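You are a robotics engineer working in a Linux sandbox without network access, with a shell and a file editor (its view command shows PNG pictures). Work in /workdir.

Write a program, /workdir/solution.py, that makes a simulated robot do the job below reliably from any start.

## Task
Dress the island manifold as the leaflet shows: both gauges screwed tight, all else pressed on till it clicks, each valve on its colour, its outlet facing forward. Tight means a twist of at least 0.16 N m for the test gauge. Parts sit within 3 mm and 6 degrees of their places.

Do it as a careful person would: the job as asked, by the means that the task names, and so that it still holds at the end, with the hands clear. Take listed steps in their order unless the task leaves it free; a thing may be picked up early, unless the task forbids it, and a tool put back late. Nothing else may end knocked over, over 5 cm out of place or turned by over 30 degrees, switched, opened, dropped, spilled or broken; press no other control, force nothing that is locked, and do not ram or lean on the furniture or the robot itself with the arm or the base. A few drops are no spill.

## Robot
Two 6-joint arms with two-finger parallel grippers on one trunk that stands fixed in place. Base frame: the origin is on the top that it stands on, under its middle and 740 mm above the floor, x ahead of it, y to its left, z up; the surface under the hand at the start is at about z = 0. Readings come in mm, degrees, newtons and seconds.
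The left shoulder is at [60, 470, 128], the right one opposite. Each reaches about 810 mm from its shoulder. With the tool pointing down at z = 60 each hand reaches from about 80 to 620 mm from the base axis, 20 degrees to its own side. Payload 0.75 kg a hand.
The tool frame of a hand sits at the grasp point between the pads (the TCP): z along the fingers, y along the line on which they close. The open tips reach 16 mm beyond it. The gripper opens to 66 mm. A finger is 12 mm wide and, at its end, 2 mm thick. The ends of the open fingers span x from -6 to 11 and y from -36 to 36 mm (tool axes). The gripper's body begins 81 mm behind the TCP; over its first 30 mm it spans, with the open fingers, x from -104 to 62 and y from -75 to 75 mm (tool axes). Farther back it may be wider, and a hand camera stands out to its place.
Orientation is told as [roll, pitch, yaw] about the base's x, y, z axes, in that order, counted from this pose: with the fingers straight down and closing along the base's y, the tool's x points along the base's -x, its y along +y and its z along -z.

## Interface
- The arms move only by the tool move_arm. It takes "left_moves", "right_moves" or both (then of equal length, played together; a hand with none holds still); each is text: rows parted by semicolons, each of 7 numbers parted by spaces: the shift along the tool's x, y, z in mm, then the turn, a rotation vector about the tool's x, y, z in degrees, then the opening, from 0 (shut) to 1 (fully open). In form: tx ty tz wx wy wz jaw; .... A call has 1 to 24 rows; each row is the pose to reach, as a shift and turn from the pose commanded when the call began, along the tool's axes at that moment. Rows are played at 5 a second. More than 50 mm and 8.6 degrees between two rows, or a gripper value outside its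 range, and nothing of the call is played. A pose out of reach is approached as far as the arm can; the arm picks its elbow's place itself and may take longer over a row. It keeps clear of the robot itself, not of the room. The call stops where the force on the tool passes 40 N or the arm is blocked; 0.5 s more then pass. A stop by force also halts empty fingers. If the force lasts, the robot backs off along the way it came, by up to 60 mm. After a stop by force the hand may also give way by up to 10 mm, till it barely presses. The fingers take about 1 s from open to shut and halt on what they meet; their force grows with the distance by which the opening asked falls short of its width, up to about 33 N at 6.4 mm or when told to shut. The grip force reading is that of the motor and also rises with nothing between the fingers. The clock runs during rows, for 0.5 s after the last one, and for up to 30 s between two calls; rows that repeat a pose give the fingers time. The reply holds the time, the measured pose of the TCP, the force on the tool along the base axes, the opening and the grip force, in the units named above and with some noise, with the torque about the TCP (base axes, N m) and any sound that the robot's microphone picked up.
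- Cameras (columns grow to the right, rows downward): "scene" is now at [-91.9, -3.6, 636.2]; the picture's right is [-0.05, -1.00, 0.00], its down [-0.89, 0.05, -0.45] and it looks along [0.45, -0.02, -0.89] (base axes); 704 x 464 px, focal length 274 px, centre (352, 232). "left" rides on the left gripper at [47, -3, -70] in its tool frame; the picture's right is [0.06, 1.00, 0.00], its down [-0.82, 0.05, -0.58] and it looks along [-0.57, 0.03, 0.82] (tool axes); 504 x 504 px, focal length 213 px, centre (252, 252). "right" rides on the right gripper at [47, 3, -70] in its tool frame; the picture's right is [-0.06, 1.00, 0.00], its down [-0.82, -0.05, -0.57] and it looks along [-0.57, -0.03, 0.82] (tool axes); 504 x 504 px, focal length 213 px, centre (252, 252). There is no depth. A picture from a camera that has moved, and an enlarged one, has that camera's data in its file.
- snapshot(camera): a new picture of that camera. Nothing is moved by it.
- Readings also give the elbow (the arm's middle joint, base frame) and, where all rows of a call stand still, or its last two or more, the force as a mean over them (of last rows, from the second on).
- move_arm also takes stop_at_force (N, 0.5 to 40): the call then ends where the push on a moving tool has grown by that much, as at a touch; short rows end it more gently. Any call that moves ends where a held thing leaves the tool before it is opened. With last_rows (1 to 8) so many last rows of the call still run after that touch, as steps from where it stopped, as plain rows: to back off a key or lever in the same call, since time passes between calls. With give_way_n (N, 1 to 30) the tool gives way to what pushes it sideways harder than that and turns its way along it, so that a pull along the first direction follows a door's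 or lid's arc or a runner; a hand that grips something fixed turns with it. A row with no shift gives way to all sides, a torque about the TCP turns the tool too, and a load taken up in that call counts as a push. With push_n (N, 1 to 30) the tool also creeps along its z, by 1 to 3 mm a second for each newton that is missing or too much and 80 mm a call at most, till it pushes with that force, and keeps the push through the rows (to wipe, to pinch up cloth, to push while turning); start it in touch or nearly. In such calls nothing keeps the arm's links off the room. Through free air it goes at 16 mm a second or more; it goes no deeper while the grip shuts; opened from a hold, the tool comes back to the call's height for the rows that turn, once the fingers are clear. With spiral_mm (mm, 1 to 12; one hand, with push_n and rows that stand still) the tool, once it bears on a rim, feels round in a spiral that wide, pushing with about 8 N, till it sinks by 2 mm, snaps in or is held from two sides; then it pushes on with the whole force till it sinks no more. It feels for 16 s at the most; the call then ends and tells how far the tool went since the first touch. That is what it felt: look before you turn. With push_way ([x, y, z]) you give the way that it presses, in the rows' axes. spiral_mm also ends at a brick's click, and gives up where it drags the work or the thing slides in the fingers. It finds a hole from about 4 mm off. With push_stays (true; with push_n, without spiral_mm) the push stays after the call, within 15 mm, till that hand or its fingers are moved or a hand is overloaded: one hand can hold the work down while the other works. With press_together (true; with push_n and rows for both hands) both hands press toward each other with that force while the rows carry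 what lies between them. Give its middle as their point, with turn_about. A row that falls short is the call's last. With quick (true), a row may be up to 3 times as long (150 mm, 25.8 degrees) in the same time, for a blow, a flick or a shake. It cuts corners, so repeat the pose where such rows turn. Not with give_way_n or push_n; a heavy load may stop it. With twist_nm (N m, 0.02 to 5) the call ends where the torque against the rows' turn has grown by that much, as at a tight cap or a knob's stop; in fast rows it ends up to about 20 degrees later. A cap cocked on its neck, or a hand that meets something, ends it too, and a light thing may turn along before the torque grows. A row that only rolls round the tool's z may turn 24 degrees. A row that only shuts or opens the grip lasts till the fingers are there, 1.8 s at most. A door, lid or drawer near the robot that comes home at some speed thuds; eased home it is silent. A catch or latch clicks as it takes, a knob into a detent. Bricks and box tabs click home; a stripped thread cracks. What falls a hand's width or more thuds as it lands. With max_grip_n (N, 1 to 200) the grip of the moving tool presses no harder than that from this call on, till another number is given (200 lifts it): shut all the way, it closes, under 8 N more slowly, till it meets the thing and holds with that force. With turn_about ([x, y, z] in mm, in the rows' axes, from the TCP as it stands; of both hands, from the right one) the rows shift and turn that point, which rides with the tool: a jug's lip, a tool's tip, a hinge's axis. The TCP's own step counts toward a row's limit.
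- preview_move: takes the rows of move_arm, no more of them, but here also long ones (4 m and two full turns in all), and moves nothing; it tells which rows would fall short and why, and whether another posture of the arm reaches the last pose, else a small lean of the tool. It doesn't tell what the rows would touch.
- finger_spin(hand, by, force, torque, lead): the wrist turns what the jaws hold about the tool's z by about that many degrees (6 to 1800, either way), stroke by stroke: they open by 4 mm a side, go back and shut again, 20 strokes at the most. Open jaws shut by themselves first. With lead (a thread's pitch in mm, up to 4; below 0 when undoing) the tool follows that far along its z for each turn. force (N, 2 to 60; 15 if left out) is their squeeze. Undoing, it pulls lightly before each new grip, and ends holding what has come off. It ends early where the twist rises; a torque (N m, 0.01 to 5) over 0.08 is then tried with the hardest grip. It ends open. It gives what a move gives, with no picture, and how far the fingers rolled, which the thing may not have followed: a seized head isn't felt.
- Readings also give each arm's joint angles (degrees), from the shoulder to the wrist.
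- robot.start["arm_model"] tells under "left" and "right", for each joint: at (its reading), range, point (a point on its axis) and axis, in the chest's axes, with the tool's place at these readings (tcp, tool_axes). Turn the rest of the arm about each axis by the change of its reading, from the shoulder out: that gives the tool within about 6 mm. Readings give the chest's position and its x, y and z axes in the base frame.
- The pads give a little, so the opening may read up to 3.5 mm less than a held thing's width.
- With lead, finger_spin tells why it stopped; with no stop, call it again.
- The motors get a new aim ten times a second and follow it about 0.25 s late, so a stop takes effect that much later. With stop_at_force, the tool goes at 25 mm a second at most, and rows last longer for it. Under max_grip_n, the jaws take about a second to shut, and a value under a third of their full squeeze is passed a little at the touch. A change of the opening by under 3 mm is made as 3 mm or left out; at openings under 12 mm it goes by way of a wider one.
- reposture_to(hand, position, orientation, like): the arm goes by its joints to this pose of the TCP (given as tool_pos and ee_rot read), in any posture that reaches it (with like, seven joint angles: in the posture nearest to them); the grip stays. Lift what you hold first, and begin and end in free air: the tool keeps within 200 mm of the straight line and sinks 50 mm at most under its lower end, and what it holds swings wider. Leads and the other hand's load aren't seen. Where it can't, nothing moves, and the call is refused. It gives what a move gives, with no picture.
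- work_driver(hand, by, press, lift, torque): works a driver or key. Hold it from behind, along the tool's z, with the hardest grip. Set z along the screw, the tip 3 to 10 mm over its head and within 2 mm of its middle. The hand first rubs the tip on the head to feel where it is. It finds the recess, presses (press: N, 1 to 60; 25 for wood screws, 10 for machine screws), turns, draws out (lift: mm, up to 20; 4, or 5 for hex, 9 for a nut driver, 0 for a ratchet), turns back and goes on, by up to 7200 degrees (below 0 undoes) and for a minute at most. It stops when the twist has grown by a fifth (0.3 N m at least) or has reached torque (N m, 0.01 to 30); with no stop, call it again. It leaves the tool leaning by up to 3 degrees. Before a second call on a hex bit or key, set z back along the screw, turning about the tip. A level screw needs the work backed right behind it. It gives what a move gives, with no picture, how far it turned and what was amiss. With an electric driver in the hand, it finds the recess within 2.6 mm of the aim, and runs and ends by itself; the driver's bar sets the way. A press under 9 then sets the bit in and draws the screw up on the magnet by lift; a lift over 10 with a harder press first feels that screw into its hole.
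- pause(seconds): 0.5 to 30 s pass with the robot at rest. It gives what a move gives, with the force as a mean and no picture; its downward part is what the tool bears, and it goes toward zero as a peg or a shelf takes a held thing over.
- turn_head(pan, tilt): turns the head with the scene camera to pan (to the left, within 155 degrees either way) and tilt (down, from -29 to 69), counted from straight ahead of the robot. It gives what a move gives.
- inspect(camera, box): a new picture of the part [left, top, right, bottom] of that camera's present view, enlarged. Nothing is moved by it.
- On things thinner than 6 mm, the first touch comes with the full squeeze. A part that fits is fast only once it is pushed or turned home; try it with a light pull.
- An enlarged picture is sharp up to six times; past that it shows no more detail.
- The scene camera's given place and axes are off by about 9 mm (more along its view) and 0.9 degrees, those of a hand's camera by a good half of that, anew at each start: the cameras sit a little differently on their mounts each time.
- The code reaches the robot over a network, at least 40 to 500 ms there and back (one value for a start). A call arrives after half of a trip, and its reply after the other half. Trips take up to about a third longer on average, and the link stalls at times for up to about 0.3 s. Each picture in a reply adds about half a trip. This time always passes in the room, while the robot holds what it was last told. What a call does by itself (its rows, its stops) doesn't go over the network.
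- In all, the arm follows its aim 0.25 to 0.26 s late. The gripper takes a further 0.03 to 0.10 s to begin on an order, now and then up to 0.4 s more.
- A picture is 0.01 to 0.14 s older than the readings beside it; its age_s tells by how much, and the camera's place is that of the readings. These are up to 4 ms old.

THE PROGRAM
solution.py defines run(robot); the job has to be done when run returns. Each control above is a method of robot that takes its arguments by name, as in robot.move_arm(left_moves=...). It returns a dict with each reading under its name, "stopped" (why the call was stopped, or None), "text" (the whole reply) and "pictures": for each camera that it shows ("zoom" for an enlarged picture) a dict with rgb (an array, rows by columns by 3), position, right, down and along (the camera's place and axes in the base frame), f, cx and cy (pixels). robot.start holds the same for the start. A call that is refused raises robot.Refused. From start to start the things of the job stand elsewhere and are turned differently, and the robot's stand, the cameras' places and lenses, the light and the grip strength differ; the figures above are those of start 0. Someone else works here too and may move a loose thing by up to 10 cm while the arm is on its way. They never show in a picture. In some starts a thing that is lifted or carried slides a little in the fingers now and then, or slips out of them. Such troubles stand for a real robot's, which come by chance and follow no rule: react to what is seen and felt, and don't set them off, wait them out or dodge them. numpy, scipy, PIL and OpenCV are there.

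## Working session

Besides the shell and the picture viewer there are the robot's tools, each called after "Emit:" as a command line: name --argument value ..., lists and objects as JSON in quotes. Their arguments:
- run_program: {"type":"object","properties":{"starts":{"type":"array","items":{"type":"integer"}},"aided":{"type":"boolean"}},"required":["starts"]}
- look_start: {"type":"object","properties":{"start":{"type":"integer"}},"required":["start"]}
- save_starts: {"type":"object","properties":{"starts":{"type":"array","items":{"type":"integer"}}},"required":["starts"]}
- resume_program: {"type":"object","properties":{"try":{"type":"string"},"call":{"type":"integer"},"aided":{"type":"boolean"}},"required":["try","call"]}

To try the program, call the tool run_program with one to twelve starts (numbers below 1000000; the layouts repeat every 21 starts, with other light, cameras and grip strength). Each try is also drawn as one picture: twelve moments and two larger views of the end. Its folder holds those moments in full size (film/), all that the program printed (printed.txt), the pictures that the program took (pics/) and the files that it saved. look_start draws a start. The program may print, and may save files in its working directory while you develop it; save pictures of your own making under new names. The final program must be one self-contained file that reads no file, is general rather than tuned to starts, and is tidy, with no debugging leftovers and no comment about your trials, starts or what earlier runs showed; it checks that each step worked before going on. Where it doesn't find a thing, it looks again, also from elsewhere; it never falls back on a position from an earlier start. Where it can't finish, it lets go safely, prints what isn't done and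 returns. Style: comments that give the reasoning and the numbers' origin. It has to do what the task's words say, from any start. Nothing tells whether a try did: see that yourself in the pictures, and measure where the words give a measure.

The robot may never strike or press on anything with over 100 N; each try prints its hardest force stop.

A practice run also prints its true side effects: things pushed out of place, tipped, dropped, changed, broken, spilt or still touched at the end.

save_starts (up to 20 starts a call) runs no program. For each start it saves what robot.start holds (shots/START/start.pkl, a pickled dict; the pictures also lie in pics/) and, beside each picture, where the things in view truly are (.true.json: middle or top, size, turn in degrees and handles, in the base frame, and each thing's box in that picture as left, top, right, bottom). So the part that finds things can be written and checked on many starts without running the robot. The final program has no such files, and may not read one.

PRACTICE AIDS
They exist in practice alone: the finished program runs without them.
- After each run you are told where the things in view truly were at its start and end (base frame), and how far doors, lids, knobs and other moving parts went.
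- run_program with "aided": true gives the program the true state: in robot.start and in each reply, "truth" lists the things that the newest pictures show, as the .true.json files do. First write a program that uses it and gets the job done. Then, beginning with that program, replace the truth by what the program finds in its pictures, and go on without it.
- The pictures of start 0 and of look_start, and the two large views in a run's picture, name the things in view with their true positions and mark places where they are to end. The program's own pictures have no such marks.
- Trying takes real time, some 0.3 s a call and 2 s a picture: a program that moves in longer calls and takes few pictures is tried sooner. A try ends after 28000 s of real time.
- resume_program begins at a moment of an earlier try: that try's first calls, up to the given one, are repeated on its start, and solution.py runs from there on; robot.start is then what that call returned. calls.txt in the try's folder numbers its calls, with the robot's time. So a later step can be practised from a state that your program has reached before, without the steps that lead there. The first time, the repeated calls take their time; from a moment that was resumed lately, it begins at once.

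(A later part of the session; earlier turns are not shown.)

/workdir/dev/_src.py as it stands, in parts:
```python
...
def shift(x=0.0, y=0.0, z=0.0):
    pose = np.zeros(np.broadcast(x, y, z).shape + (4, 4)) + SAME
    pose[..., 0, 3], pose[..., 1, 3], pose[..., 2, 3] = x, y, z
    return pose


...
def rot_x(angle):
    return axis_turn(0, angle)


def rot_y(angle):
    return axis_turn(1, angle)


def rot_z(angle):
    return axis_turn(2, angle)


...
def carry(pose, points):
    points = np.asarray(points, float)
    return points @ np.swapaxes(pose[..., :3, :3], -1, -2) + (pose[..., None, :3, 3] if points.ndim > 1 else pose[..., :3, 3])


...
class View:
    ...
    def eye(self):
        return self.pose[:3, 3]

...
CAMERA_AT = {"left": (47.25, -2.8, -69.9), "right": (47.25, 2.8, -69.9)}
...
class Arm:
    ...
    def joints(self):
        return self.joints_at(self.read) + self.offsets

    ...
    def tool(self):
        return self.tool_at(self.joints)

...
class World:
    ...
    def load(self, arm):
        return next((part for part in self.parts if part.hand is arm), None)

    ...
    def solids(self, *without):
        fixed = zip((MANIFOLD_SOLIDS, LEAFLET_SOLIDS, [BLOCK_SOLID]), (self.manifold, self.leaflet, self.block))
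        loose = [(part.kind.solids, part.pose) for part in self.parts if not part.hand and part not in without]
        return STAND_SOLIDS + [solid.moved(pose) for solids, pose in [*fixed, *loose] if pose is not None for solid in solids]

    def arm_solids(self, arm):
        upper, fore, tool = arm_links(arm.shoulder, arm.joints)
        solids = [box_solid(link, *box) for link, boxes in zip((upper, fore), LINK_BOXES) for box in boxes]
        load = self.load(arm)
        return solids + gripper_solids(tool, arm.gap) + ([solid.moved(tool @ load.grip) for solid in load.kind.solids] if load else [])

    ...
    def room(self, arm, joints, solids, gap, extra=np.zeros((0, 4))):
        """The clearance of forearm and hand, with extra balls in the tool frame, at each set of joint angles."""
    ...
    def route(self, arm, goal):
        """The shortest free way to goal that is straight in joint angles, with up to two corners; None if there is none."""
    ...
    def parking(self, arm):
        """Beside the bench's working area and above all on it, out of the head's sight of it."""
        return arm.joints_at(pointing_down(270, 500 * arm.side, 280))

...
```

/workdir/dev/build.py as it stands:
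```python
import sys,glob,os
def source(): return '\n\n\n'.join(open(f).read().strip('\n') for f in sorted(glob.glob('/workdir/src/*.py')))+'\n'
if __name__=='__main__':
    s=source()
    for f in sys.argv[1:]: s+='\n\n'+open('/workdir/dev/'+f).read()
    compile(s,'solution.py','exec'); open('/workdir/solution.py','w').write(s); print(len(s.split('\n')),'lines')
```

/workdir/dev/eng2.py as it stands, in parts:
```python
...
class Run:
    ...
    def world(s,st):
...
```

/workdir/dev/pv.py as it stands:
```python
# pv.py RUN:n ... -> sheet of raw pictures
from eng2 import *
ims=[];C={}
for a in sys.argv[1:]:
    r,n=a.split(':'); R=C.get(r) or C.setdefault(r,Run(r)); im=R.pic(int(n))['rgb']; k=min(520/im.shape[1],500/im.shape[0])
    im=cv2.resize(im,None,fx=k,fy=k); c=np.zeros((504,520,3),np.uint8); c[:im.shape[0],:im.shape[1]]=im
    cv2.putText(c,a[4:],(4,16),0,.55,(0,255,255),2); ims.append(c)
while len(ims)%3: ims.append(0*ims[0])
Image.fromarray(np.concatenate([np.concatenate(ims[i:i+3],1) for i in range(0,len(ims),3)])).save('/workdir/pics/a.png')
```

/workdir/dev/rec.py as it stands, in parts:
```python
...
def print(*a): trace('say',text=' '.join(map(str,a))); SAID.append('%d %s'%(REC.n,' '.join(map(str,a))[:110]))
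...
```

```bash
cd /workdir/dev; export OMP_NUM_THREADS=1 OPENBLAS_NUM_THREADS=1; python3 ana.py 029_start41 | grep -n "handwheel" | head -14 | cut -c1-160; python3 ana.py 029_start41 940 975 | grep -v '^ ' | grep -v Trouble | cut -c1-220 | tail -22; python3 pv.py 029_start41:971 029_start41:972 029_start41:977
```

```text
1:46   77 take blue handwheel [432, 70, 10] ('left', 74) | calls 13 pics 3 sim 46 cpu 2
2:59  122 set_down blue handwheel [433, 70, 10]  | calls 8 pics 1 sim 18 cpu 7
39:742 1395 take red handwheel [428, -444, 10] ('right', 13) | calls 10 pics 3 sim 18 cpu 1
40:752 1413 fit_part red handwheel [426, -444, 10]  | calls 33 pics 8 sim 51 cpu 3
41:785 1464 take red handwheel [366, -307, 10] ('right', 11) | calls 11 pics 3 sim 18 cpu 1
42:796 1481 fit_part red handwheel [364, -306, 10]  | calls 32 pics 10 sim 50 cpu 5
43:828 1531 take blue handwheel [364, -231, 10] ('right', 13) | calls 11 pics 3 sim 17 cpu 1
44:839 1548 fit_part blue handwheel [363, -231, 10]  | calls 27 pics 8 sim 44 cpu 4
45:866 1592 take blue handwheel [266, 301, 12] ('left', 16) | calls 2 pics 1 sim 5 cpu 1
46:868 1597 take blue handwheel [214, -452, 10] ('right', 19) | calls 12 pics 3 sim 20 cpu 1
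47:880 1617 fit_part blue handwheel [212, -451, 10]  | calls 36 pics 10 sim 63 cpu 6
48:916 1680 take blue handwheel [257, 293, 10] ('left', 33) | calls 11 pics 3 sim 23 cpu 1
49:927 1702 fit_part blue handwheel [259, 293, 10]  | calls 13 pics 4 sim 30 cpu 1
50:940 SAY front blue handwheel on the white valve: the manifold is not where it was | calls 2 pics 0

954 do what=fit_part kind=blue handwheel place=[258.6, 293.4, 9.5]
957 sight near=[0.7, 30.0] far=[0.81, 473.0] pose=[325.2, 8.2, -0.2] far_pose=[322.5, 8.1, 0.3] doubt=[1.6, 0.8, 1.7, 0.3, 0.5, 0.5]
957 say text=front blue handwheel on the white valve: the manifold is not where it was
957 trouble where=Traceback (most recent call last):

959 do what=fit_part kind=blue handwheel place=[258.6, 293.4, 9.5]
962 sight near=[0.64, 23.0] far=[0.81, 447.0] pose=[324.6, 10.0, 1.1] far_pose=[322.5, 8.1, 0.4] doubt=[2.0, 2.7, 2.6, 0.5, 0.6, 0.5]
962 say text=front blue handwheel on the white valve: the manifold is not where it was
962 trouble where=Traceback (most recent call last):

964 do what=fit_part kind=blue handwheel place=[258.6, 293.4, 9.5]
967 sight near=[0.62, 20.0] far=[0.8, 445.0] pose=[324.6, 10.0, 1.2] far_pose=[322.4, 8.1, 0.4] doubt=[2.1, 2.7, 2.6, 0.5, 0.6, 0.6]
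967 say text=front blue handwheel on the white valve: the manifold is not where it was
967 trouble where=Traceback (most recent call last):

969 do what=fit_part kind=blue handwheel place=[258.6, 293.4, 9.5]
972 sight near=[0.68, 25.0] far=[0.81, 479.0] pose=[325.1, 8.4, -0.4] far_pose=[322.5, 8.1, 0.4] doubt=[1.7, 0.9, 1.9, 0.4, 0.6, 0.5]
972 say text=front blue handwheel on the white valve: the manifold is not where it was
972 trouble where=Traceback (most recent call last):

974 do what=fit_part kind=blue handwheel place=[258.6, 293.4, 9.5]
```

```bash
cd /workdir/dev; export OMP_NUM_THREADS=1 OPENBLAS_NUM_THREADS=1; python3 ana.py 029_start54 981 1095 | grep -E "hover|entered|press|held|sight" | cut -c1-230 | head -70
```

```text
981 held kind=blue handwheel share=0.94 count=132 grip=[1.8, -0.9, 17.8] before=[2.0, -0.0, 18.6] doubt=[0.1, 0.1, 0.3, 0.8, 0.6, 0.0] tool=[228.0, -327.3, 65.4]
985 sight near=[0.77, 325.0] far=[0.86, 622.0] pose=[321.8, 16.0, 0.2] far_pose=[322.0, 15.1, 0.5] doubt=[0.1, 0.1, 0.5, 0.2, 0.2, 0.1]
985 held kind=blue handwheel share=0.91 count=128 grip=[1.1, -1.1, 18.6] before=[1.8, -0.9, 17.8] doubt=[0.1, 0.1, 0.2, 0.8, 0.6, 0.0] tool=[280.8, -81.5, 173.0]
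985 hover miss=[-2.2, -0.9, 19.7, -0.7, -0.9, 0.1]
992 sight near=[0.72, 311.0] far=[0.86, 563.0] pose=[321.8, 16.2, 0.3] far_pose=[322.0, 15.1, 0.5] doubt=[0.1, 0.1, 0.4, 0.2, 0.2, 0.1]
992 held kind=blue handwheel share=0.93 count=140 grip=[1.2, -1.1, 18.5] before=[1.1, -1.1, 18.6] doubt=[0.1, 0.1, 0.2, 0.8, 0.6, 0.0] tool=[280.2, -80.8, 152.5]
992 hover miss=[-1.8, -0.4, -0.7, -0.0, 0.3, 0.0]
998 sight near=[0.73, 309.0] far=[0.87, 564.0] pose=[321.8, 16.5, 0.1] far_pose=[321.9, 15.1, 0.4] doubt=[0.1, 0.1, 0.4, 0.1, 0.1, 0.1]
998 held kind=blue handwheel share=0.93 count=136 grip=[1.2, -1.2, 18.4] before=[1.2, -1.1, 18.5] doubt=[0.1, 0.1, 0.2, 0.8, 0.6, 0.0] tool=[281.5, -79.5, 147.9]
998 entered miss=[-2.7, 0.2, -0.1, -0.7, 0.1, -60.0] force=[-1.5, -4.7, 12.0] push=4
1001 sight near=[0.73, 305.0] far=[0.85, 581.0] pose=[321.8, 16.2, 0.2] far_pose=[322.0, 15.1, 0.5] doubt=[0.1, 0.1, 0.4, 0.2, 0.2, 0.1]
1001 held kind=blue handwheel share=0.93 count=139 grip=[1.5, -1.1, 18.0] before=[1.2, -1.2, 18.4] doubt=[0.1, 0.1, 0.2, 0.8, 0.6, 0.0] tool=[281.4, -79.4, 158.6]
1001 hover miss=[-1.2, -2.3, 6.1, -0.0, 0.4, -0.1]
1004 sight near=[0.73, 308.0] far=[0.86, 574.0] pose=[321.9, 16.0, 0.2] far_pose=[322.0, 15.1, 0.5] doubt=[0.1, 0.1, 0.4, 0.2, 0.2, 0.1]
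1004 held kind=blue handwheel share=0.92 count=135 grip=[1.2, -1.1, 18.4] before=[1.5, -1.1, 18.0] doubt=[0.1, 0.1, 0.2, 0.8, 0.6, 0.0] tool=[281.1, -81.0, 152.3]
1004 hover miss=[-2.0, -1.1, -0.7, 0.1, -0.4, -0.2]
1012 sight near=[0.71, 295.0] far=[0.87, 570.0] pose=[321.9, 16.3, 0.2] far_pose=[321.9, 15.1, 0.4] doubt=[0.1, 0.1, 0.4, 0.2, 0.2, 0.1]
1012 held kind=blue handwheel share=0.91 count=129 grip=[1.1, -1.1, 18.4] before=[1.2, -1.1, 18.4] doubt=[0.1, 0.1, 0.2, 0.8, 0.7, 0.0] tool=[282.2, -80.0, 147.9]
1012 entered miss=[-3.2, 0.5, -0.1, -0.8, -0.3, -60.1] force=[3.2, 4.4, 16.4] push=4
1015 sight near=[0.72, 299.0] far=[0.86, 585.0] pose=[321.8, 16.4, 0.1] far_pose=[322.0, 15.1, 0.5] doubt=[0.1, 0.1, 0.4, 0.2, 0.2, 0.1]
1015 held kind=blue handwheel share=0.93 count=133 grip=[1.3, -1.1, 18.0] before=[1.1, -1.1, 18.4] doubt=[0.1, 0.1, 0.2, 0.9, 0.6, 0.0] tool=[282.4, -78.7, 158.8]
1015 hover miss=[-0.6, -2.5, 6.3, -0.4, -0.5, -0.0]
1021 sight near=[0.72, 303.0] far=[0.86, 572.0] pose=[321.9, 16.3, 0.2] far_pose=[322.0, 15.1, 0.4] doubt=[0.1, 0.1, 0.4, 0.2, 0.2, 0.1]
1021 held kind=blue handwheel share=0.92 count=136 grip=[0.9, -1.2, 18.5] before=[1.3, -1.1, 18.0] doubt=[0.1, 0.1, 0.2, 0.8, 0.6, 0.0] tool=[282.0, -80.1, 152.0]
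1021 hover miss=[-1.3, -1.2, -1.0, 0.2, -0.6, 0.1]
1029 sight near=[0.72, 297.0] far=[0.86, 563.0] pose=[321.9, 16.2, 0.1] far_pose=[322.0, 15.1, 0.4] doubt=[0.1, 0.1, 0.4, 0.2, 0.1, 0.1]
1029 held kind=blue handwheel share=0.91 count=131 grip=[1.0, -1.3, 18.3] before=[0.9, -1.2, 18.5] doubt=[0.1, 0.1, 0.2, 0.9, 0.6, 0.0] tool=[283.3, -80.2, 147.5]
1029 entered miss=[-4.5, 0.5, -0.2, -1.0, -0.2, -59.8] force=[1.4, 1.6, 16.7] push=4
1032 sight near=[0.73, 300.0] far=[0.86, 588.0] pose=[321.8, 16.2, 0.1] far_pose=[322.0, 15.1, 0.4] doubt=[0.1, 0.1, 0.5, 0.2, 0.2, 0.1]
1032 held kind=blue handwheel share=0.93 count=130 grip=[1.0, -1.2, 18.2] before=[1.0, -1.3, 18.3] doubt=[0.1, 0.1, 0.2, 0.8, 0.7, 0.1] tool=[283.8, -79.0, 159.2]
1032 hover miss=[-2.5, -5.7, 6.6, -0.3, -0.7, 0.2]
1036 sight near=[0.74, 319.0] far=[0.86, 560.0] pose=[321.8, 16.2, 0.0] far_pose=[322.0, 15.1, 0.5] doubt=[0.1, 0.1, 0.4, 0.2, 0.2, 0.1]
1036 held kind=blue handwheel share=0.9 count=137 grip=[0.9, -1.2, 18.3] before=[1.0, -1.2, 18.2] doubt=[0.1, 0.1, 0.2, 0.8, 0.6, 0.1] tool=[279.9, -80.5, 153.8]
1036 hover miss=[-2.0, -1.4, 1.2, 0.0, 0.0, -0.0]
1039 sight near=[0.74, 319.0] far=[0.86, 561.0] pose=[321.6, 16.2, 0.4] far_pose=[322.0, 15.1, 0.5] doubt=[0.1, 0.1, 0.4, 0.2, 0.2, 0.1]
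1039 held kind=blue handwheel share=0.89 count=129 grip=[1.0, -1.2, 18.1] before=[0.9, -1.2, 18.3] doubt=[0.1, 0.1, 0.2, 0.8, 0.6, 0.1] tool=[280.0, -80.9, 151.7]
1039 hover miss=[-2.5, -1.5, -1.2, -0.0, 0.1, -0.0]
1045 sight near=[0.74, 321.0] far=[0.86, 564.0] pose=[321.4, 16.2, 0.6] far_pose=[322.0, 15.1, 0.5] doubt=[0.1, 0.1, 0.4, 0.2, 0.2, 0.1]
1045 held kind=blue handwheel share=0.91 count=138 grip=[1.2, -1.2, 17.9] before=[1.0, -1.2, 18.1] doubt=[0.1, 0.1, 0.2, 0.8, 0.6, 0.1] tool=[279.5, -82.0, 152.7]
1045 hover miss=[-3.2, -0.6, -0.2, -0.1, 0.3, 0.1]
1053 sight near=[0.74, 320.0] far=[0.86, 562.0] pose=[321.6, 16.3, 0.5] far_pose=[322.0, 15.1, 0.4] doubt=[0.1, 0.1, 0.4, 0.2, 0.1, 0.1]
1053 held kind=blue handwheel share=0.96 count=138 grip=[1.1, -1.2, 17.9] before=[1.2, -1.2, 17.9] doubt=[0.1, 0.1, 0.2, 0.8, 0.6, 0.0] tool=[279.5, -80.6, 147.5]
1053 entered miss=[-0.7, 1.0, -0.2, -0.4, -0.4, -60.1] force=[1.0, 2.8, 16.5] push=4
1056 sight near=[0.72, 319.0] far=[0.86, 579.0] pose=[321.7, 16.2, 0.1] far_pose=[322.0, 15.1, 0.5] doubt=[0.1, 0.1, 0.4, 0.2, 0.2, 0.1]
1056 held kind=blue handwheel share=0.93 count=139 grip=[1.0, -1.2, 18.0] before=[1.1, -1.2, 17.9] doubt=[0.1, 0.1, 0.2, 0.9, 0.6, 0.1] tool=[279.8, -79.8, 159.9]
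1056 hover miss=[-1.7, -0.1, 7.5, 0.3, -0.7, -0.1]
1062 sight near=[0.71, 306.0] far=[0.86, 558.0] pose=[321.5, 16.3, 0.2] far_pose=[322.0, 15.1, 0.5] doubt=[0.1, 0.1, 0.4, 0.2, 0.1, 0.1]
1062 held kind=blue handwheel share=0.91 count=144 grip=[0.9, -1.2, 18.1] before=[1.0, -1.2, 18.0] doubt=[0.1, 0.1, 0.2, 0.8, 0.6, 0.1] tool=[280.5, -79.9, 150.2]
1062 hover miss=[-2.4, -0.8, -2.4, 0.2, -0.1, -0.1]
1068 sight near=[0.72, 306.0] far=[0.85, 554.0] pose=[321.8, 16.3, 0.1] far_pose=[322.0, 15.1, 0.5] doubt=[0.1, 0.1, 0.4, 0.1, 0.2, 0.1]
1068 held kind=blue handwheel share=0.9 count=139 grip=[0.9, -1.3, 18.1] before=[0.9, -1.2, 18.1] doubt=[0.1, 0.1, 0.2, 0.8, 0.6, 0.1] tool=[280.7, -79.8, 152.4]
1068 hover miss=[-2.5, -0.7, -0.1, -0.0, -0.0, 0.2]
1074 sight near=[0.71, 305.0] far=[0.86, 559.0] pose=[321.6, 16.3, 0.2] far_pose=[322.0, 15.1, 0.4] doubt=[0.1, 0.1, 0.4, 0.2, 0.2, 0.1]
1074 held kind=blue handwheel share=0.91 count=143 grip=[0.8, -1.2, 18.1] before=[0.9, -1.3, 18.1] doubt=[0.1, 0.1, 0.2, 0.8, 0.6, 0.1] tool=[280.8, -79.6, 151.1]
1074 hover miss=[-2.3, -1.0, -1.6, 0.4, 0.0, -0.1]
1080 sight near=[0.76, 321.0] far=[0.86, 556.0] pose=[322.0, 16.2, 0.3] far_pose=[322.0, 15.1, 0.4] doubt=[0.1, 0.1, 0.4, 0.1, 0.1, 0.1]
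1080 held kind=blue handwheel share=0.9 count=129 grip=[0.9, -1.3, 17.9] before=[0.8, -1.2, 18.1] doubt=[0.1, 0.1, 0.2, 0.9, 0.7, 0.1] tool=[281.1, -79.2, 147.3]
1080 entered miss=[-2.2, -0.3, -0.4, -0.4, -0.2, -59.9] force=[-0.2, -2.6, 11.2] push=4
1083 sight near=[0.71, 311.0] far=[0.85, 570.0] pose=[321.7, 16.3, 0.6] far_pose=[322.0, 15.1, 0.4] doubt=[0.1, 0.1, 0.5, 0.2, 0.2, 0.1]
1083 held kind=blue handwheel share=0.92 count=141 grip=[1.2, -1.2, 17.5] before=[0.9, -1.3, 17.9] doubt=[0.1, 0.1, 0.2, 0.8, 0.6, 0.1] tool=[280.6, -79.1, 159.7]
1083 hover miss=[0.3, -2.3, 7.3, 0.2, 0.2, 0.3]
1089 sight near=[0.74, 314.0] far=[0.86, 561.0] pose=[321.6, 16.1, 0.4] far_pose=[322.0, 15.1, 0.5] doubt=[0.1, 0.1, 0.4, 0.1, 0.2, 0.1]
1089 held kind=blue handwheel share=0.93 count=142 grip=[0.9, -1.3, 17.8] before=[1.2, -1.2, 17.5] doubt=[0.1, 0.1, 0.2, 0.8, 0.6, 0.1] tool=[280.5, -82.0, 152.3]
1089 hover miss=[-2.0, -0.8, -0.4, 0.3, -0.5, -0.1]
1094 sight near=[0.73, 307.0] far=[0.86, 561.0] pose=[322.0, 15.8, -0.3] far_pose=[322.0, 15.1, 0.4] doubt=[0.1, 0.1, 0.4, 0.2, 0.2, 0.1]
1094 held kind=blue handwheel share=0.9 count=133 grip=[0.8, -1.4, 17.9] before=[0.9, -1.3, 17.8] doubt=[0.1, 0.1, 0.2, 0.9, 0.7, 0.1] tool=[281.5, -81.7, 146.8]
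1094 entered miss=[-2.7, 1.7, -0.1, -0.7, -0.5, -60.1] force=[2.3, 4.7, 15.3] push=4
```

```bash
cd /workdir/dev; export OMP_NUM_THREADS=1 OPENBLAS_NUM_THREADS=1; python3 ana.py 029_start54 985 1045 | grep -E "hover|entered|settle" | cut -c1-230 | head -50; cat > t50.py <<'E'
from eng2 import *
r=Run('029_start54')
sh=shift(60,-470,128)
for e in r.L[983:1013]:
    if e.get('right_tool_pos'): print(e['n'],e['name'],e['stack'][-3:-1],e['time'],e['right_tool_pos'],e['right_joint angles'],e['right_force'])
    else:
        p=list(e['pics'].items())[0]
        print(e['n'],p[0],np.round(p[1]['position'],1))
E
python3 t50.py | cut -c1-220
```

```text
985 hover miss=[-2.2, -0.9, 19.7, -0.7, -0.9, 0.1]
987 settle count=0 miss=[-0.9, 0.7, -1.0] tolerance=0.45 trim=[0.1, 0.4, -0.4, 0.1, 0.5, -0.1] turn=[-0.2, -0.1, -0.2]
988 settle count=1 miss=[0.6, -0.0, -0.6] tolerance=0.45 trim=[0.1, 0.3, -0.3, 0.1, 0.5, -0.0] turn=[-0.2, -0.1, -0.0]
989 settle count=2 miss=[-0.5, -0.0, -1.2] tolerance=0.45 trim=[0.1, 0.2, -0.2, 0.0, 0.4, 0.1] turn=[-0.3, -0.2, -0.0]
990 settle count=3 miss=[-1.0, -0.2, -0.9] tolerance=0.45 trim=[0.1, 0.1, -0.2, -0.1, 0.3, 0.1] turn=[-0.3, 0.1, -0.0]
992 hover miss=[-1.8, -0.4, -0.7, -0.0, 0.3, 0.0]
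993 settle count=0 miss=[0.7, -0.0, 0.7] tolerance=0.45 trim=[0.1, 0.1, -0.2, -0.1, 0.3, 0.1] turn=[0.1, -0.0, 0.1]
994 settle count=1 miss=[-0.3, 0.1, 0.0] tolerance=0.45 trim=[0.2, 0.1, -0.2, -0.1, 0.3, 0.2] turn=[0.0, 0.2, -0.0]
998 entered miss=[-2.7, 0.2, -0.1, -0.7, 0.1, -60.0] force=[-1.5, -4.7, 12.0] push=4
1001 hover miss=[-1.2, -2.3, 6.1, -0.0, 0.4, -0.1]
1002 settle count=0 miss=[-0.1, -0.3, -0.3] tolerance=0.45 trim=[0.2, 0.1, -0.2, -0.1, 0.3, 0.2] turn=[-0.1, -0.1, 0.2]
1004 hover miss=[-2.0, -1.1, -0.7, 0.1, -0.4, -0.2]
1005 settle count=0 miss=[-0.7, 0.4, 0.4] tolerance=0.45 trim=[0.2, 0.1, -0.2, -0.1, 0.3, 0.2] turn=[0.1, 0.0, -0.0]
1006 settle count=1 miss=[-1.2, -0.9, -1.1] tolerance=0.45 trim=[0.1, 0.2, -0.2, -0.1, 0.3, 0.1] turn=[-0.4, 0.1, -0.0]
1007 settle count=2 miss=[0.4, 0.3, 0.8] tolerance=0.45 trim=[0.0, 0.1, -0.3, 0.0, 0.2, 0.0] turn=[0.2, -0.1, 0.0]
1008 settle count=3 miss=[0.5, 0.3, -0.2] tolerance=0.45 trim=[0.1, 0.1, -0.2, -0.0, 0.2, 0.0] turn=[0.1, 0.1, -0.0]
1012 entered miss=[-3.2, 0.5, -0.1, -0.8, -0.3, -60.1] force=[3.2, 4.4, 16.4] push=4
1015 hover miss=[-0.6, -2.5, 6.3, -0.4, -0.5, -0.0]
1016 settle count=0 miss=[1.5, 0.5, -0.0] tolerance=0.45 trim=[0.1, 0.1, -0.2, -0.0, 0.2, 0.0] turn=[0.1, 0.2, 0.0]
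1017 settle count=1 miss=[0.4, -1.2, -2.8] tolerance=0.45 trim=[0.1, 0.1, -0.1, 0.1, 0.3, 0.0] turn=[-0.3, -0.1, 0.1]
1018 settle count=2 miss=[-0.3, 1.5, 1.8] tolerance=0.45 trim=[0.2, 0.0, -0.3, 0.0, 0.4, 0.1] turn=[0.1, 0.1, 0.1]
1019 settle count=3 miss=[-0.2, 0.2, -0.4] tolerance=0.45 trim=[0.1, -0.1, -0.0, 0.0, 0.2, -0.1] turn=[0.1, -0.1, -0.0]
1021 hover miss=[-1.3, -1.2, -1.0, 0.2, -0.6, 0.1]
1022 settle count=0 miss=[-0.9, -0.3, -0.8] tolerance=0.45 trim=[0.1, -0.1, -0.0, 0.0, 0.2, -0.1] turn=[-0.1, -0.1, 0.0]
1023 settle count=1 miss=[-0.7, -0.7, -0.5] tolerance=0.45 trim=[0.1, -0.1, -0.1, -0.0, 0.2, -0.1] turn=[-0.2, 0.1, 0.1]
1024 settle count=2 miss=[-0.2, 0.1, 2.2] tolerance=0.45 trim=[0.1, -0.1, -0.2, 0.0, 0.2, -0.2] turn=[0.2, 0.1, -0.2]
1025 settle count=3 miss=[0.7, 0.4, 0.5] tolerance=0.45 trim=[0.0, 0.1, -0.1, 0.1, 0.1, -0.1] turn=[0.3, -0.0, -0.2]
1029 entered miss=[-4.5, 0.5, -0.2, -1.0, -0.2, -59.8] force=[1.4, 1.6, 16.7] push=4
1032 hover miss=[-2.5, -5.7, 6.6, -0.3, -0.7, 0.2]
1033 settle count=0 miss=[0.8, 0.8, -0.7] tolerance=0.45 trim=[0.0, 0.1, -0.1, 0.1, 0.1, -0.1] turn=[0.1, -0.1, 0.1]
1034 settle count=1 miss=[0.1, 0.1, 1.1] tolerance=0.45 trim=[0.1, -0.0, -0.1, 0.0, 0.2, -0.1] turn=[0.1, 0.0, 0.1]
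1036 hover miss=[-2.0, -1.4, 1.2, 0.0, 0.0, -0.0]
1037 settle count=0 miss=[0.1, -0.2, -1.2] tolerance=0.45 trim=[0.1, -0.0, -0.1, 0.0, 0.2, -0.1] turn=[0.1, -0.0, -0.0]
1039 hover miss=[-2.5, -1.5, -1.2, -0.0, 0.1, -0.0]
1040 settle count=0 miss=[-0.8, 0.0, -0.1] tolerance=0.45 trim=[0.1, -0.0, -0.1, 0.0, 0.2, -0.1] turn=[0.0, -0.0, 0.2]
1041 settle count=1 miss=[1.7, 0.1, 0.7] tolerance=0.45 trim=[0.0, 0.0, -0.2, 0.0, 0.3, -0.3] turn=[0.0, 0.2, -0.3]
1042 settle count=2 miss=[-0.9, 0.5, -1.4] tolerance=0.45 trim=[0.1, -0.0, 0.0, 0.1, 0.2, -0.0] turn=[-0.1, -0.1, -0.2]
1043 settle count=3 miss=[-0.1, -1.2, -0.3] tolerance=0.45 trim=[0.1, -0.1, -0.0, 0.0, 0.2, 0.1] turn=[-0.1, 0.1, -0.1]
1045 hover miss=[-3.2, -0.6, -0.2, -0.1, 0.3, 0.1]
984 right [ 318.9 -101.9  247.3]
985 zoom [-82.7   0.7 644.8]
986 move_arm ['settle', 'creep_to'] 1861.0 [286.7, -81.0, 160.7] [63.6, 18.4, 0.0, 78.4, -8.8, 83.2, -88.2] [0.6, 1.2, 3.3]
987 move_arm ['settle', 'creep_to'] 1863.5 [284.6, -79.4, 152.5] [63.9, 19.2, 0.0, 78.8, -8.6, 82.8, -88.4] [-0.3, -0.5, 3.0]
988 move_arm ['settle', 'creep_to'] 1866.1 [286.1, -80.2, 152.9] [63.6, 19.2, 0.0, 78.7, -8.6, 82.9, -88.4] [0.9, 2.0, 4.5]
989 move_arm ['settle', 'creep_to'] 1868.7 [285.0, -80.2, 152.2] [63.7, 19.1, 0.0, 78.9, -8.5, 82.8, -88.3] [-1.3, -5.6, -0.8]
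990 move_arm ['settle', 'creep_to'] 1871.3 [284.5, -80.2, 152.7] [63.9, 19.1, 0.0, 78.9, -8.8, 82.9, -88.1] [-3.0, -5.0, -0.4]
991 right [318.5 -99.  227.4]
992 zoom [-82.7   0.7 644.8]
993 move_arm ['settle', 'creep_to'] 1875.7 [286.3, -80.3, 154.1] [63.6, 19.1, 0.0, 78.6, -8.5, 82.9, -88.5] [1.6, 3.6, 4.5]
994 move_arm ['settle', 'creep_to'] 1878.2 [285.3, -80.1, 153.5] [63.8, 19.1, 0.0, 78.8, -8.7, 82.9, -88.3] [-1.4, -3.8, 1.4]
995 move_arm ['enter', 'advance'] 1880.0 [285.6, -79.2, 148.1] [63.8, 19.2, 0.0, 79.7, -8.7, 81.6, -88.0] [2.8, 5.0, 14.1]
996 move_arm ['enter', 'advance'] 1881.4 [285.7, -79.1, 148.1] [63.8, 19.0, 0.0, 79.9, -8.7, 81.2, -88.2] [-1.5, -4.7, 12.0]
997 right [319.5 -98.6 222.6]
998 zoom [-82.8   0.7 644.7]
999 move_arm ['slide', 'follow'] 1885.6 [285.7, -79.0, 159.1] [63.8, 19.2, 0.0, 77.6, -8.7, 83.9, -88.1] [0.8, 0.1, -5.5]
1000 right [319.6 -98.2 233.4]
1001 zoom [-82.7   0.7 644.8]
1002 move_arm ['settle', 'creep_to'] 1890.1 [285.4, -80.6, 152.3] [63.6, 19.0, 0.0, 79.1, -8.3, 82.5, -88.3] [-0.2, -2.3, 1.0]
1003 right [ 319.8 -100.1  226.6]
1004 zoom [-82.7   0.7 644.8]
1005 move_arm ['settle', 'creep_to'] 1894.5 [285.0, -80.0, 153.7] [63.9, 19.0, 0.0, 78.8, -8.7, 82.8, -88.2] [0.5, 0.2, 2.5]
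1006 move_arm ['settle', 'creep_to'] 1897.0 [284.6, -81.1, 152.2] [63.8, 19.2, 0.0, 78.9, -8.8, 83.1, -88.2] [-1.8, -6.4, 0.5]
1007 move_arm ['settle', 'creep_to'] 1899.6 [286.1, -80.1, 154.1] [63.7, 19.0, 0.0, 78.7, -8.6, 82.8, -88.4] [0.9, 2.4, 4.4]
1008 move_arm ['settle', 'creep_to'] 1902.2 [286.1, -80.0, 153.1] [63.7, 19.1, 0.0, 78.8, -8.8, 82.8, -88.4] [-1.6, -2.3, 1.4]
1009 move_arm ['enter', 'advance'] 1904.0 [286.2, -79.7, 148.0] [63.7, 19.2, 0.0, 79.6, -8.8, 81.6, -88.2] [3.2, 5.2, 13.5]
1010 move_arm ['enter', 'advance'] 1905.3 [286.2, -79.7, 148.1] [63.7, 18.9, 0.0, 80.1, -8.8, 81.0, -88.1] [3.2, 4.4, 16.4]
1011 right [319.9 -99.3 222.7]
1012 zoom [-82.8   0.7 644.7]
1013 move_arm ['slide', 'follow'] 1909.6 [286.7, -78.6, 159.2] [63.7, 19.1, 0.0, 77.8, -8.7, 83.5, -88.2] [1.0, 1.7, -4.4]
```

View /workdir/pics/a.png

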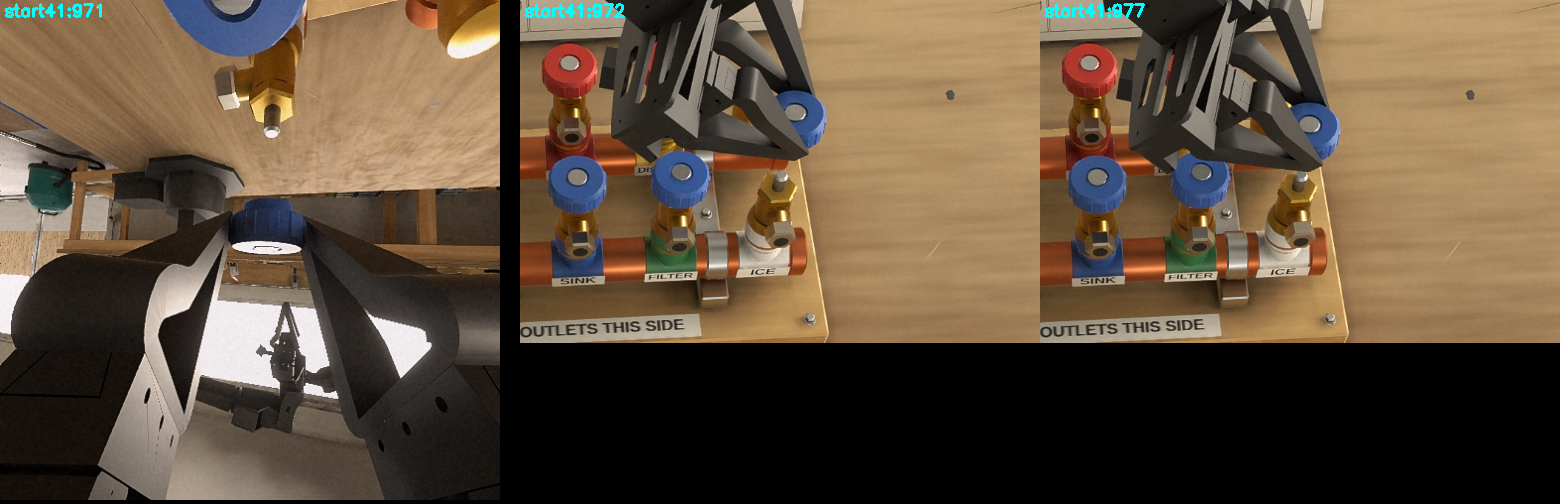

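```bash
cd /workdir/dev; export OMP_NUM_THREADS=1 OPENBLAS_NUM_THREADS=1; cat > t51.py <<'E'
from eng2 import *
import sys
for d in sorted(glob.glob('/workdir/runs/029_*')+glob.glob('/workdir/runs/028_*'))[:]:
    if not os.path.exists(d+'/log.pkl'): continue
    L=pickle.load(open(d+'/log.pkl','rb')); S=pickle.load(open(d+'/start.pkl','rb'))
    out=[os.path.basename(d)]
    for name in ('left','right'):
        def rd(e):
            r,p,y=e[name+'_ee_rot']; return shift(*e[name+'_tool_pos'])@rot_z(y)@rot_y(p)@rot_x(r)@rot_y(180)
        A=[];b=[]
        for e0,e in zip(L,L[1:]):
            if e['name']=='snapshot' and name in e['pics'] and e0.get(name+'_tool_pos') and e0['stack'][-2]=='creep_to':
                T=rd(e0); c=np.array(e['pics'][name]['position'])
                A.append(np.c_[T[:3,:3],np.eye(3)]); b.append(c-T[:3,3])
        if len(A)<3: continue
        A=np.concatenate(A);b=np.concatenate(b); x=np.linalg.lstsq(A,b,rcond=None)[0]; res=(A@x-b).reshape(-1,3)
        T=rd(S); c=np.array(S['pictures'][name]['position']); bias0=c-carry(T,CAMERA_AT[name])
        out.append('%s n%d at %s base %s sd %s start %s'%(name[0],len(res),x[:3].round(1),x[3:].round(1),res.std(0).round(1),bias0.round(1)))
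    print(' | '.join(out))
E
python3 t51.py | cut -c1-260
```

```text
028_start21 | l n6 at [ 47.2  -2.8 -70.1] base [ 0.3  0.4 -0.1] sd [0.1 0.2 0.1] start [0.4 0.4 0.1] | r n20 at [ 47.3   2.8 -70. ] base [-0.8  1.3 -1.2] sd [0.2 0.1 0.1] start [-0.8  1.6 -1. ]
028_start22
028_start23 | l n4 at [ 47.2  -2.9 -38. ] base [-0.4 -0.1 31.9] sd [0.  0.1 0.1] start [-0.4 -0.2 -0.1] | r n20 at [ 47.3   2.8 -70.2] base [ 0.1 -1.4 -1.3] sd [0.1 0.1 0.2] start [ 0.1 -1.4 -1.2]
028_start28 | l n4 at [ 47.3  -3.  -59.8] base [-0.4 -0.5 10.1] sd [0.1 0.2 0.2] start [-0.1 -0.2  0.1] | r n26 at [ 47.2   2.8 -70. ] base [ 0.8 -0.9 -1.1] sd [0.2 0.1 0.2] start [ 0.9 -1.2 -1. ]
028_start29 | l n7 at [ 47.3  -2.8 -69.9] base [-0.5 -0.2  0. ] sd [0.1 0.1 0.2] start [-0.6 -0.7 -0.1] | r n20 at [ 47.3   2.9 -70. ] base [ 0.1 -1.4 -1.2] sd [0.2 0.1 0.1] start [ 0.  -1.2 -1.2]
028_start30 | l n6 at [ 47.2  -2.9 -49.4] base [ 0.   0.2 20.6] sd [0.2 0.1 0.1] start [ 0.6 -0.2 -0.1] | r n22 at [ 47.3   2.9 -70.1] base [ 0.1  1.  -1. ] sd [0.1 0.1 0.1] start [ 0.   0.8 -1.1]
028_start31 | l n4 at [ 47.5  -3.9 -71.3] base [ 1.1 -0.4 -1.3] sd [0.1 0.1 0.1] start [0.4 0.2 0. ] | r n23 at [ 47.3   2.8 -69.9] base [-0.3  0.9 -0.7] sd [0.1 0.1 0.1] start [-0.8  1.  -0.7]
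028_start32 | l n7 at [ 47.2  -2.8 -69.9] base [-0.5 -0.3  0.1] sd [0.1 0.1 0.1] start [-0.6 -0.2  0.4] | r n17 at [ 47.2   2.8 -70.1] base [ 0.4 -1.2 -1.1] sd [0.2 0.1 0.1] start [ 0.2 -1.3 -0.9]
028_start33 | l n13 at [ 47.2  -2.8 -70. ] base [-0.  -0.3  0.1] sd [0.1 0.2 0.2] start [ 0.  -0.4  0. ] | r n18 at [ 47.2   2.8 -70. ] base [ 0.8 -0.5 -0.8] sd [0.1 0.1 0.2] start [ 0.8  0.  -1. ]
028_start34 | l n5 at [ 47.3  -2.8 -70.3] base [ 0.4  0.1 -0.4] sd [0.1 0.2 0.2] start [ 0.3  0.1 -0.1] | r n26 at [ 47.3   2.8 -70. ] base [ 0.   1.2 -1. ] sd [0.1 0.2 0.2] start [-0.   1.3 -0.8]
028_start35 | l n9 at [ 47.4  -3.  -70.1] base [-0.  -0.5 -0.2] sd [0.2 0.1 0.1] start [-0.1 -0.5  0.2] | r n23 at [ 47.8   2.8 -69.6] base [ 0.8 -0.9 -1. ] sd [0.1 0.1 0.1] start [ 0.4 -1.  -1.5]
028_start36 | l n6 at [ 47.5  -2.8 -70.6] base [-0.1 -0.6 -0.7] sd [0.1 0.2 0. ] start [-0.3 -0.6  0.2] | r n24 at [ 47.3   2.8 -69.9] base [ 1.  -0.9 -1.2] sd [0.1 0.1 0.2] start [ 1.1 -0.7 -1.2]
029_start24 | l n5 at [ 46.7  -2.3 -87.5] base [ -0.7   0.7 -17.4] sd [0.  0.1 0.2] start [-0.5 -0.2  0.2] | r n23 at [ 47.3   2.8 -70. ] base [ 0.3 -1.4 -1.2] sd [0.1 0.1 0.1] start [ 0.1 -1.3 -1.1]
029_start25 | l n7 at [ 47.3  -2.8 -70.5] base [ 0.1 -0.1 -0.6] sd [0.2 0.3 0.2] start [ 0.  -0.1 -0.1] | r n20 at [ 47.3   2.8 -70. ] base [ 0.8 -0.5 -0.9] sd [0.1 0.2 0.2] start [ 0.8 -0.4 -0.6]
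029_start26 | l n6 at [ 47.3  -2.8 -70. ] base [ 0.3 -0.1 -0. ] sd [0.1 0.1 0.1] start [ 0.4 -0.2 -0.2] | r n22 at [ 47.2   2.8 -70. ] base [ 0.7  0.5 -0.8] sd [0.1 0.1 0.2] start [ 0.9  0.6 -0.7]
029_start27 | l n6 at [ 47.3  -2.8 -69.5] base [0.4 0.3 0.4] sd [0.  0.1 0.1] start [ 0.5  0.7 -0.1] | r n22 at [ 47.3   2.8 -70. ] base [-0.3  1.5 -1.2] sd [0.2 0.2 0.1] start [-0.3  1.5 -1. ]
029_start37 | l n9 at [ 47.4  -2.9 -70.3] base [ 0.5 -0.2 -0.4] sd [0.2 0.2 0.1] start [ 0.4 -0.1 -0. ] | r n15 at [ 47.3   2.9 -70. ] base [ 0.5  1.  -1. ] sd [0.1 0.1 0.2] start [ 0.4  1.1 -1. ]
029_start38 | l n8 at [ 47.1  -2.9 -69.9] base [ 0.3  0.  -0.1] sd [0.2 0.1 0.1] start [ 0.1 -0.4 -0.1] | r n25 at [ 47.3   2.8 -70. ] base [ 0.7  0.5 -0.8] sd [0.2 0.2 0.2] start [ 0.5  1.  -0.8]
029_start39 | l n6 at [ 47.3  -2.9 -78.5] base [-0.6 -0.6 -8.6] sd [0.1 0.1 0.2] start [-0.4 -0.   0.2] | r n26 at [ 47.3   2.8 -70. ] base [-0.  -1.  -0.8] sd [0.2 0.1 0.2] start [ 0.2 -1.  -0.8]
029_start40 | l n5 at [ 47.3  -2.8 -67.4] base [ 0.2 -0.3  2.6] sd [0.1 0.2 0.1] start [ 0.2 -0.3 -0. ] | r n21 at [ 47.3   2.8 -70.1] base [ 0.8  0.5 -0.8] sd [0.2 0.1 0.2] start [ 0.9  0.7 -0.5]
029_start41 | l n7 at [ 47.3  -2.9 -70.2] base [-0.5  0.3 -0.4] sd [0.2 0.  0.1] start [-0.4  0.3  0.3] | r n23 at [ 47.3   2.9 -70. ] base [-1.1 -0.9 -1.2] sd [0.2 0.2 0.2] start [-1.2 -1.  -1.4]
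029_start43 | l n4 at [ 47.   -2.9 -60.7] base [0.2 0.4 9.1] sd [0.1 0.1 0.1] start [-0.4 -0.5 -0.5] | r n22 at [ 47.3   2.8 -70.1] base [ 0.5 -0.9 -1. ] sd [0.1 0.1 0.1] start [ 0.5 -1.1 -1.2]
029_start53 | l n11 at [ 47.2  -2.8 -70.5] base [-0.4  0.2 -0.6] sd [0.1 0.1 0.2] start [-0.8  0.2  0.1] | r n26 at [ 47.3   2.8 -70.1] base [-0.7 -1.  -1.1] sd [0.2 0.1 0.1] start [-0.7 -1.3 -1. ]
029_start54 | l n10 at [ 47.3  -2.8 -69.9] base [ 0.1 -0.5 -0. ] sd [0.1 0.1 0.1] start [ 0.3 -0.4  0.1] | r n110 at [ 48.5   2.9 -69. ] base [ 1.4 -0.  -1.1] sd [0.2 0.1 0.2] start [ 0.2  0.3 -1.7]
```

```bash
cd /workdir/dev; export OMP_NUM_THREADS=1 OPENBLAS_NUM_THREADS=1; cat > t52.py <<'E'
from eng2 import *
import collections
R=collections.defaultdict(list)
for d in sorted(glob.glob('/workdir/runs/029_*'))[:11]:
    L=pickle.load(open(d+'/log.pkl','rb')); S=pickle.load(open(d+'/start.pkl','rb'))
    for name in ('left','right'):
        def rd(e):
            r,p,y=e[name+'_ee_rot']; return shift(*e[name+'_tool_pos'])@rot_z(y)@rot_y(p)@rot_x(r)@rot_y(180)
        rows=[]
        for e0,e in zip(L,L[1:]):
            if e['name']=='snapshot' and name in e['pics'] and e0.get(name+'_tool_pos'):
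                T=rd(e0); c=np.array(e['pics'][name]['position'])
                rows.append((e0['stack'][-2],e0['stack'][-3], c-carry(T,CAMERA_AT[name]), e['stack'][-2]))
        b=np.mean([r[2] for r in rows if r[0]=='creep_to'],0)
        for r in rows: R[r[1],r[0],'cal' if r[3]=='calibrate' else ''].append(r[2]-b)
for k,v in R.items():
    v=np.array(v); print(k,len(v),v.mean(0).round(2),v.std(0).round(2),np.abs(v).max(0).round(1))
E
python3 t52.py | cut -c1-260
```

```text
('travel', 'follow', '') 665 [ 0.01 -0.02  0.02] [0.19 0.19 0.21] [0.6 0.9 1.7]
('travel', 'follow', 'cal') 154 [ 0.02 -0.    0.04] [0.21 0.21 0.2 ] [0.7 0.7 0.7]
('reach_for', 'advance', '') 206 [-0.03 -0.02 -0.01] [0.17 0.18 0.18] [0.5 0.6 0.5]
('slide', 'follow', '') 399 [-0.   -0.    0.16] [0.18 0.19 0.26] [0.9 0.7 2.3]
('settle', 'creep_to', '') 319 [ 0. -0. -0.] [0.16 0.15 0.15] [0.5 0.5 0.5]
('enter', 'advance', '') 192 [-0.    0.01 -0.04] [0.18 0.18 0.36] [0.6 0.5 3.6]
```

```bash
cd /workdir/dev; export OMP_NUM_THREADS=1 OPENBLAS_NUM_THREADS=1; cat > t53.py <<'E'
from eng2 import *
r=Run('029_start37')
print([k for k in r.L[696].keys()])
for t in [t for t in r.T if t['tag']=='move' and t['n']>=704][::6]:
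    w=r.world(t['state']); l,a=w.arms
    t0=time.time(); way=w.route(a,w.parking(a)); t1=time.time(); wl=w.route(l,w.parking(l))
    print(t['n'],a.tool[:3,3].round(),a.joints.round(),l.tool[:3,3].round(),'room',w.room(a,a.joints[None],w.solids(),66).round(),w.room(a,a.joints[None],w.arm_solids(l),66).round(),'way',way is not None,round(t1-t0,1),'left way',wl is not None)
E
python3 t53.py | cut -c1-260; cat ../src/b_solid.py
```

```text
['stopped', 'text', 'taken', 'pics', 'n', 'name', 'args', 'tag', 'stack']
704 [68. 78. 50.] [74. 52. 54. 47. 89. 61.] [ 6. 89. 68.] room [13.] [8.] way False 0.4 left way False
721 [103.  73. 107.] [ 70.  60.  30.  49. 109.  67.] [ 11.  89. 186.] room [-11.] [30.] way False 0.2 left way True
733 [104.  73. 106.] [ 70.  60.  29.  49. 109.  67.] [ 13.  87. 300.] room [-12.] [30.] way False 0.2 left way True
745 [104.  73. 106.] [ 70.  60.  29.  49. 109.  67.] [ 14.  81. 411.] room [-12.] [30.] way False 0.2 left way True
754 [104.  73. 105.] [ 70.  60.  29.  49. 109.  67.] [ 16.  77. 467.] room [-12.] [30.] way False 0.2 left way True
760 [104.  73. 105.] [ 70.  60.  29.  49. 109.  67.] [ 16.  77. 466.] room [-12.] [30.] way False 0.3 left way True
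766 [104.  73. 105.] [ 70.  60.  29.  49. 109.  67.] [ 16.  76. 466.] room [-12.] [30.] way False 0.2 left way True
772 [104.  73. 105.] [ 70.  60.  29.  49. 109.  68.] [ 16.  76. 466.] room [-12.] [30.] way False 0.2 left way True
778 [104.  73. 105.] [ 70.  60.  29.  49. 110.  68.] [ 16.  76. 466.] room [-12.] [30.] way False 0.2 left way True
784 [104.  73. 105.] [ 70.  60.  29.  49. 110.  68.] [ 17.  76. 466.] room [-13.] [30.] way False 0.2 left way True
790 [104.  73. 105.] [ 70.  60.  29.  49. 110.  68.] [ 17.  76. 466.] room [-13.] [30.] way False 0.3 left way True
796 [104.  73. 105.] [ 70.  60.  29.  49. 110.  68.] [ 17.  76. 466.] room [-13.] [30.] way False 0.2 left way True
802 [104.  73. 105.] [ 70.  60.  29.  49. 110.  68.] [ 17.  76. 466.] room [-13.] [30.] way False 0.2 left way True
808 [104.  73. 105.] [ 70.  60.  29.  49. 110.  68.] [ 17.  76. 466.] room [-13.] [30.] way False 0.2 left way True
814 [105.  73. 105.] [ 70.  60.  29.  49. 110.  68.] [ 17.  76. 466.] room [-13.] [30.] way False 0.2 left way True
820 [105.  73. 105.] [ 70.  60.  29.  49. 110.  68.] [ 17.  76. 466.] room [-13.] [30.] way False 0.2 left way True
826 [105.  73. 105.] [ 70.  60.  29.  49. 110.  68.] [ 17.  76. 466.] room [-13.] [30.] way False 0.2 left way True
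832 [105.  73. 105.] [ 70.  60.  29.  49. 110.  68.] [ 17.  76. 466.] room [-13.] [30.] way False 0.2 left way True
# --------------------------------------------------------------------------------------------------
# Room: obstacles are plain solids, and what moves among them is a set of balls.
# --------------------------------------------------------------------------------------------------


class Solid:
    """An obstacle: a box from z = low to high whose upright edges are rounded; with no width, a cylinder."""

    def __init__(self, pose, low, high, radius=0.0, half_x=0.0, half_y=0.0):
        self.pose, self.radius = pose @ shift(z=(low + high) / 2), radius
        self.half = np.array([half_x, half_y, (high - low) / 2])
        self.bounds = np.abs(self.pose[:3, :3]) @ (self.half + (radius, radius, 0))

    def moved(self, pose):
        return Solid(pose @ self.pose, -self.half[2], self.half[2], self.radius, *self.half[:2])

    def balls(self):
        """Small balls that line a cylinder's skin."""
        around, along = grid(range(0, 360, 45), np.linspace(-1, 1, int(self.half[2] / 10) + 2)).T
        skin = self.pose @ rot_z(around) @ shift(self.radius - 1, 0, along * (self.half[2] - 1))
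        return np.c_[skin[:, :3, 3], np.full(len(skin), 1.5)]

    def distance(self, points):
        x, y, z = np.moveaxis(np.abs((points - self.pose[:3, 3]) @ self.pose[:3, :3]) - self.half, -1, 0)
        side = np.hypot(np.maximum(x, 0), np.maximum(y, 0)) + np.minimum(np.maximum(x, y), 0) - self.radius
        return np.hypot(np.maximum(side, 0), np.maximum(z, 0)) + np.minimum(np.maximum(side, z), 0)


def box_solid(pose, x, y, z):
    return Solid(pose @ shift(np.mean(x), np.mean(y)), *z, 0, np.ptp(x) / 2, np.ptp(y) / 2)


def clearance(balls, solids, enough=30.0):
    """For each set of balls (sets by balls by 4), its least distance from the solids, up to enough."""
    least = np.full(len(balls), enough)
    low, high = (balls[..., :3] - balls[..., 3:]).min(1) - enough, (balls[..., :3] + balls[..., 3:]).max(1) + enough
    for solid in solids:
        middle = solid.pose[:3, 3]
        near = np.all((low < middle + solid.bounds) & (high > middle - solid.bounds), 1)
        if near.any():
            least[near] = np.minimum(least[near], (solid.distance(balls[near, :, :3]) - balls[near, :, 3]).min(1))
    return least
```

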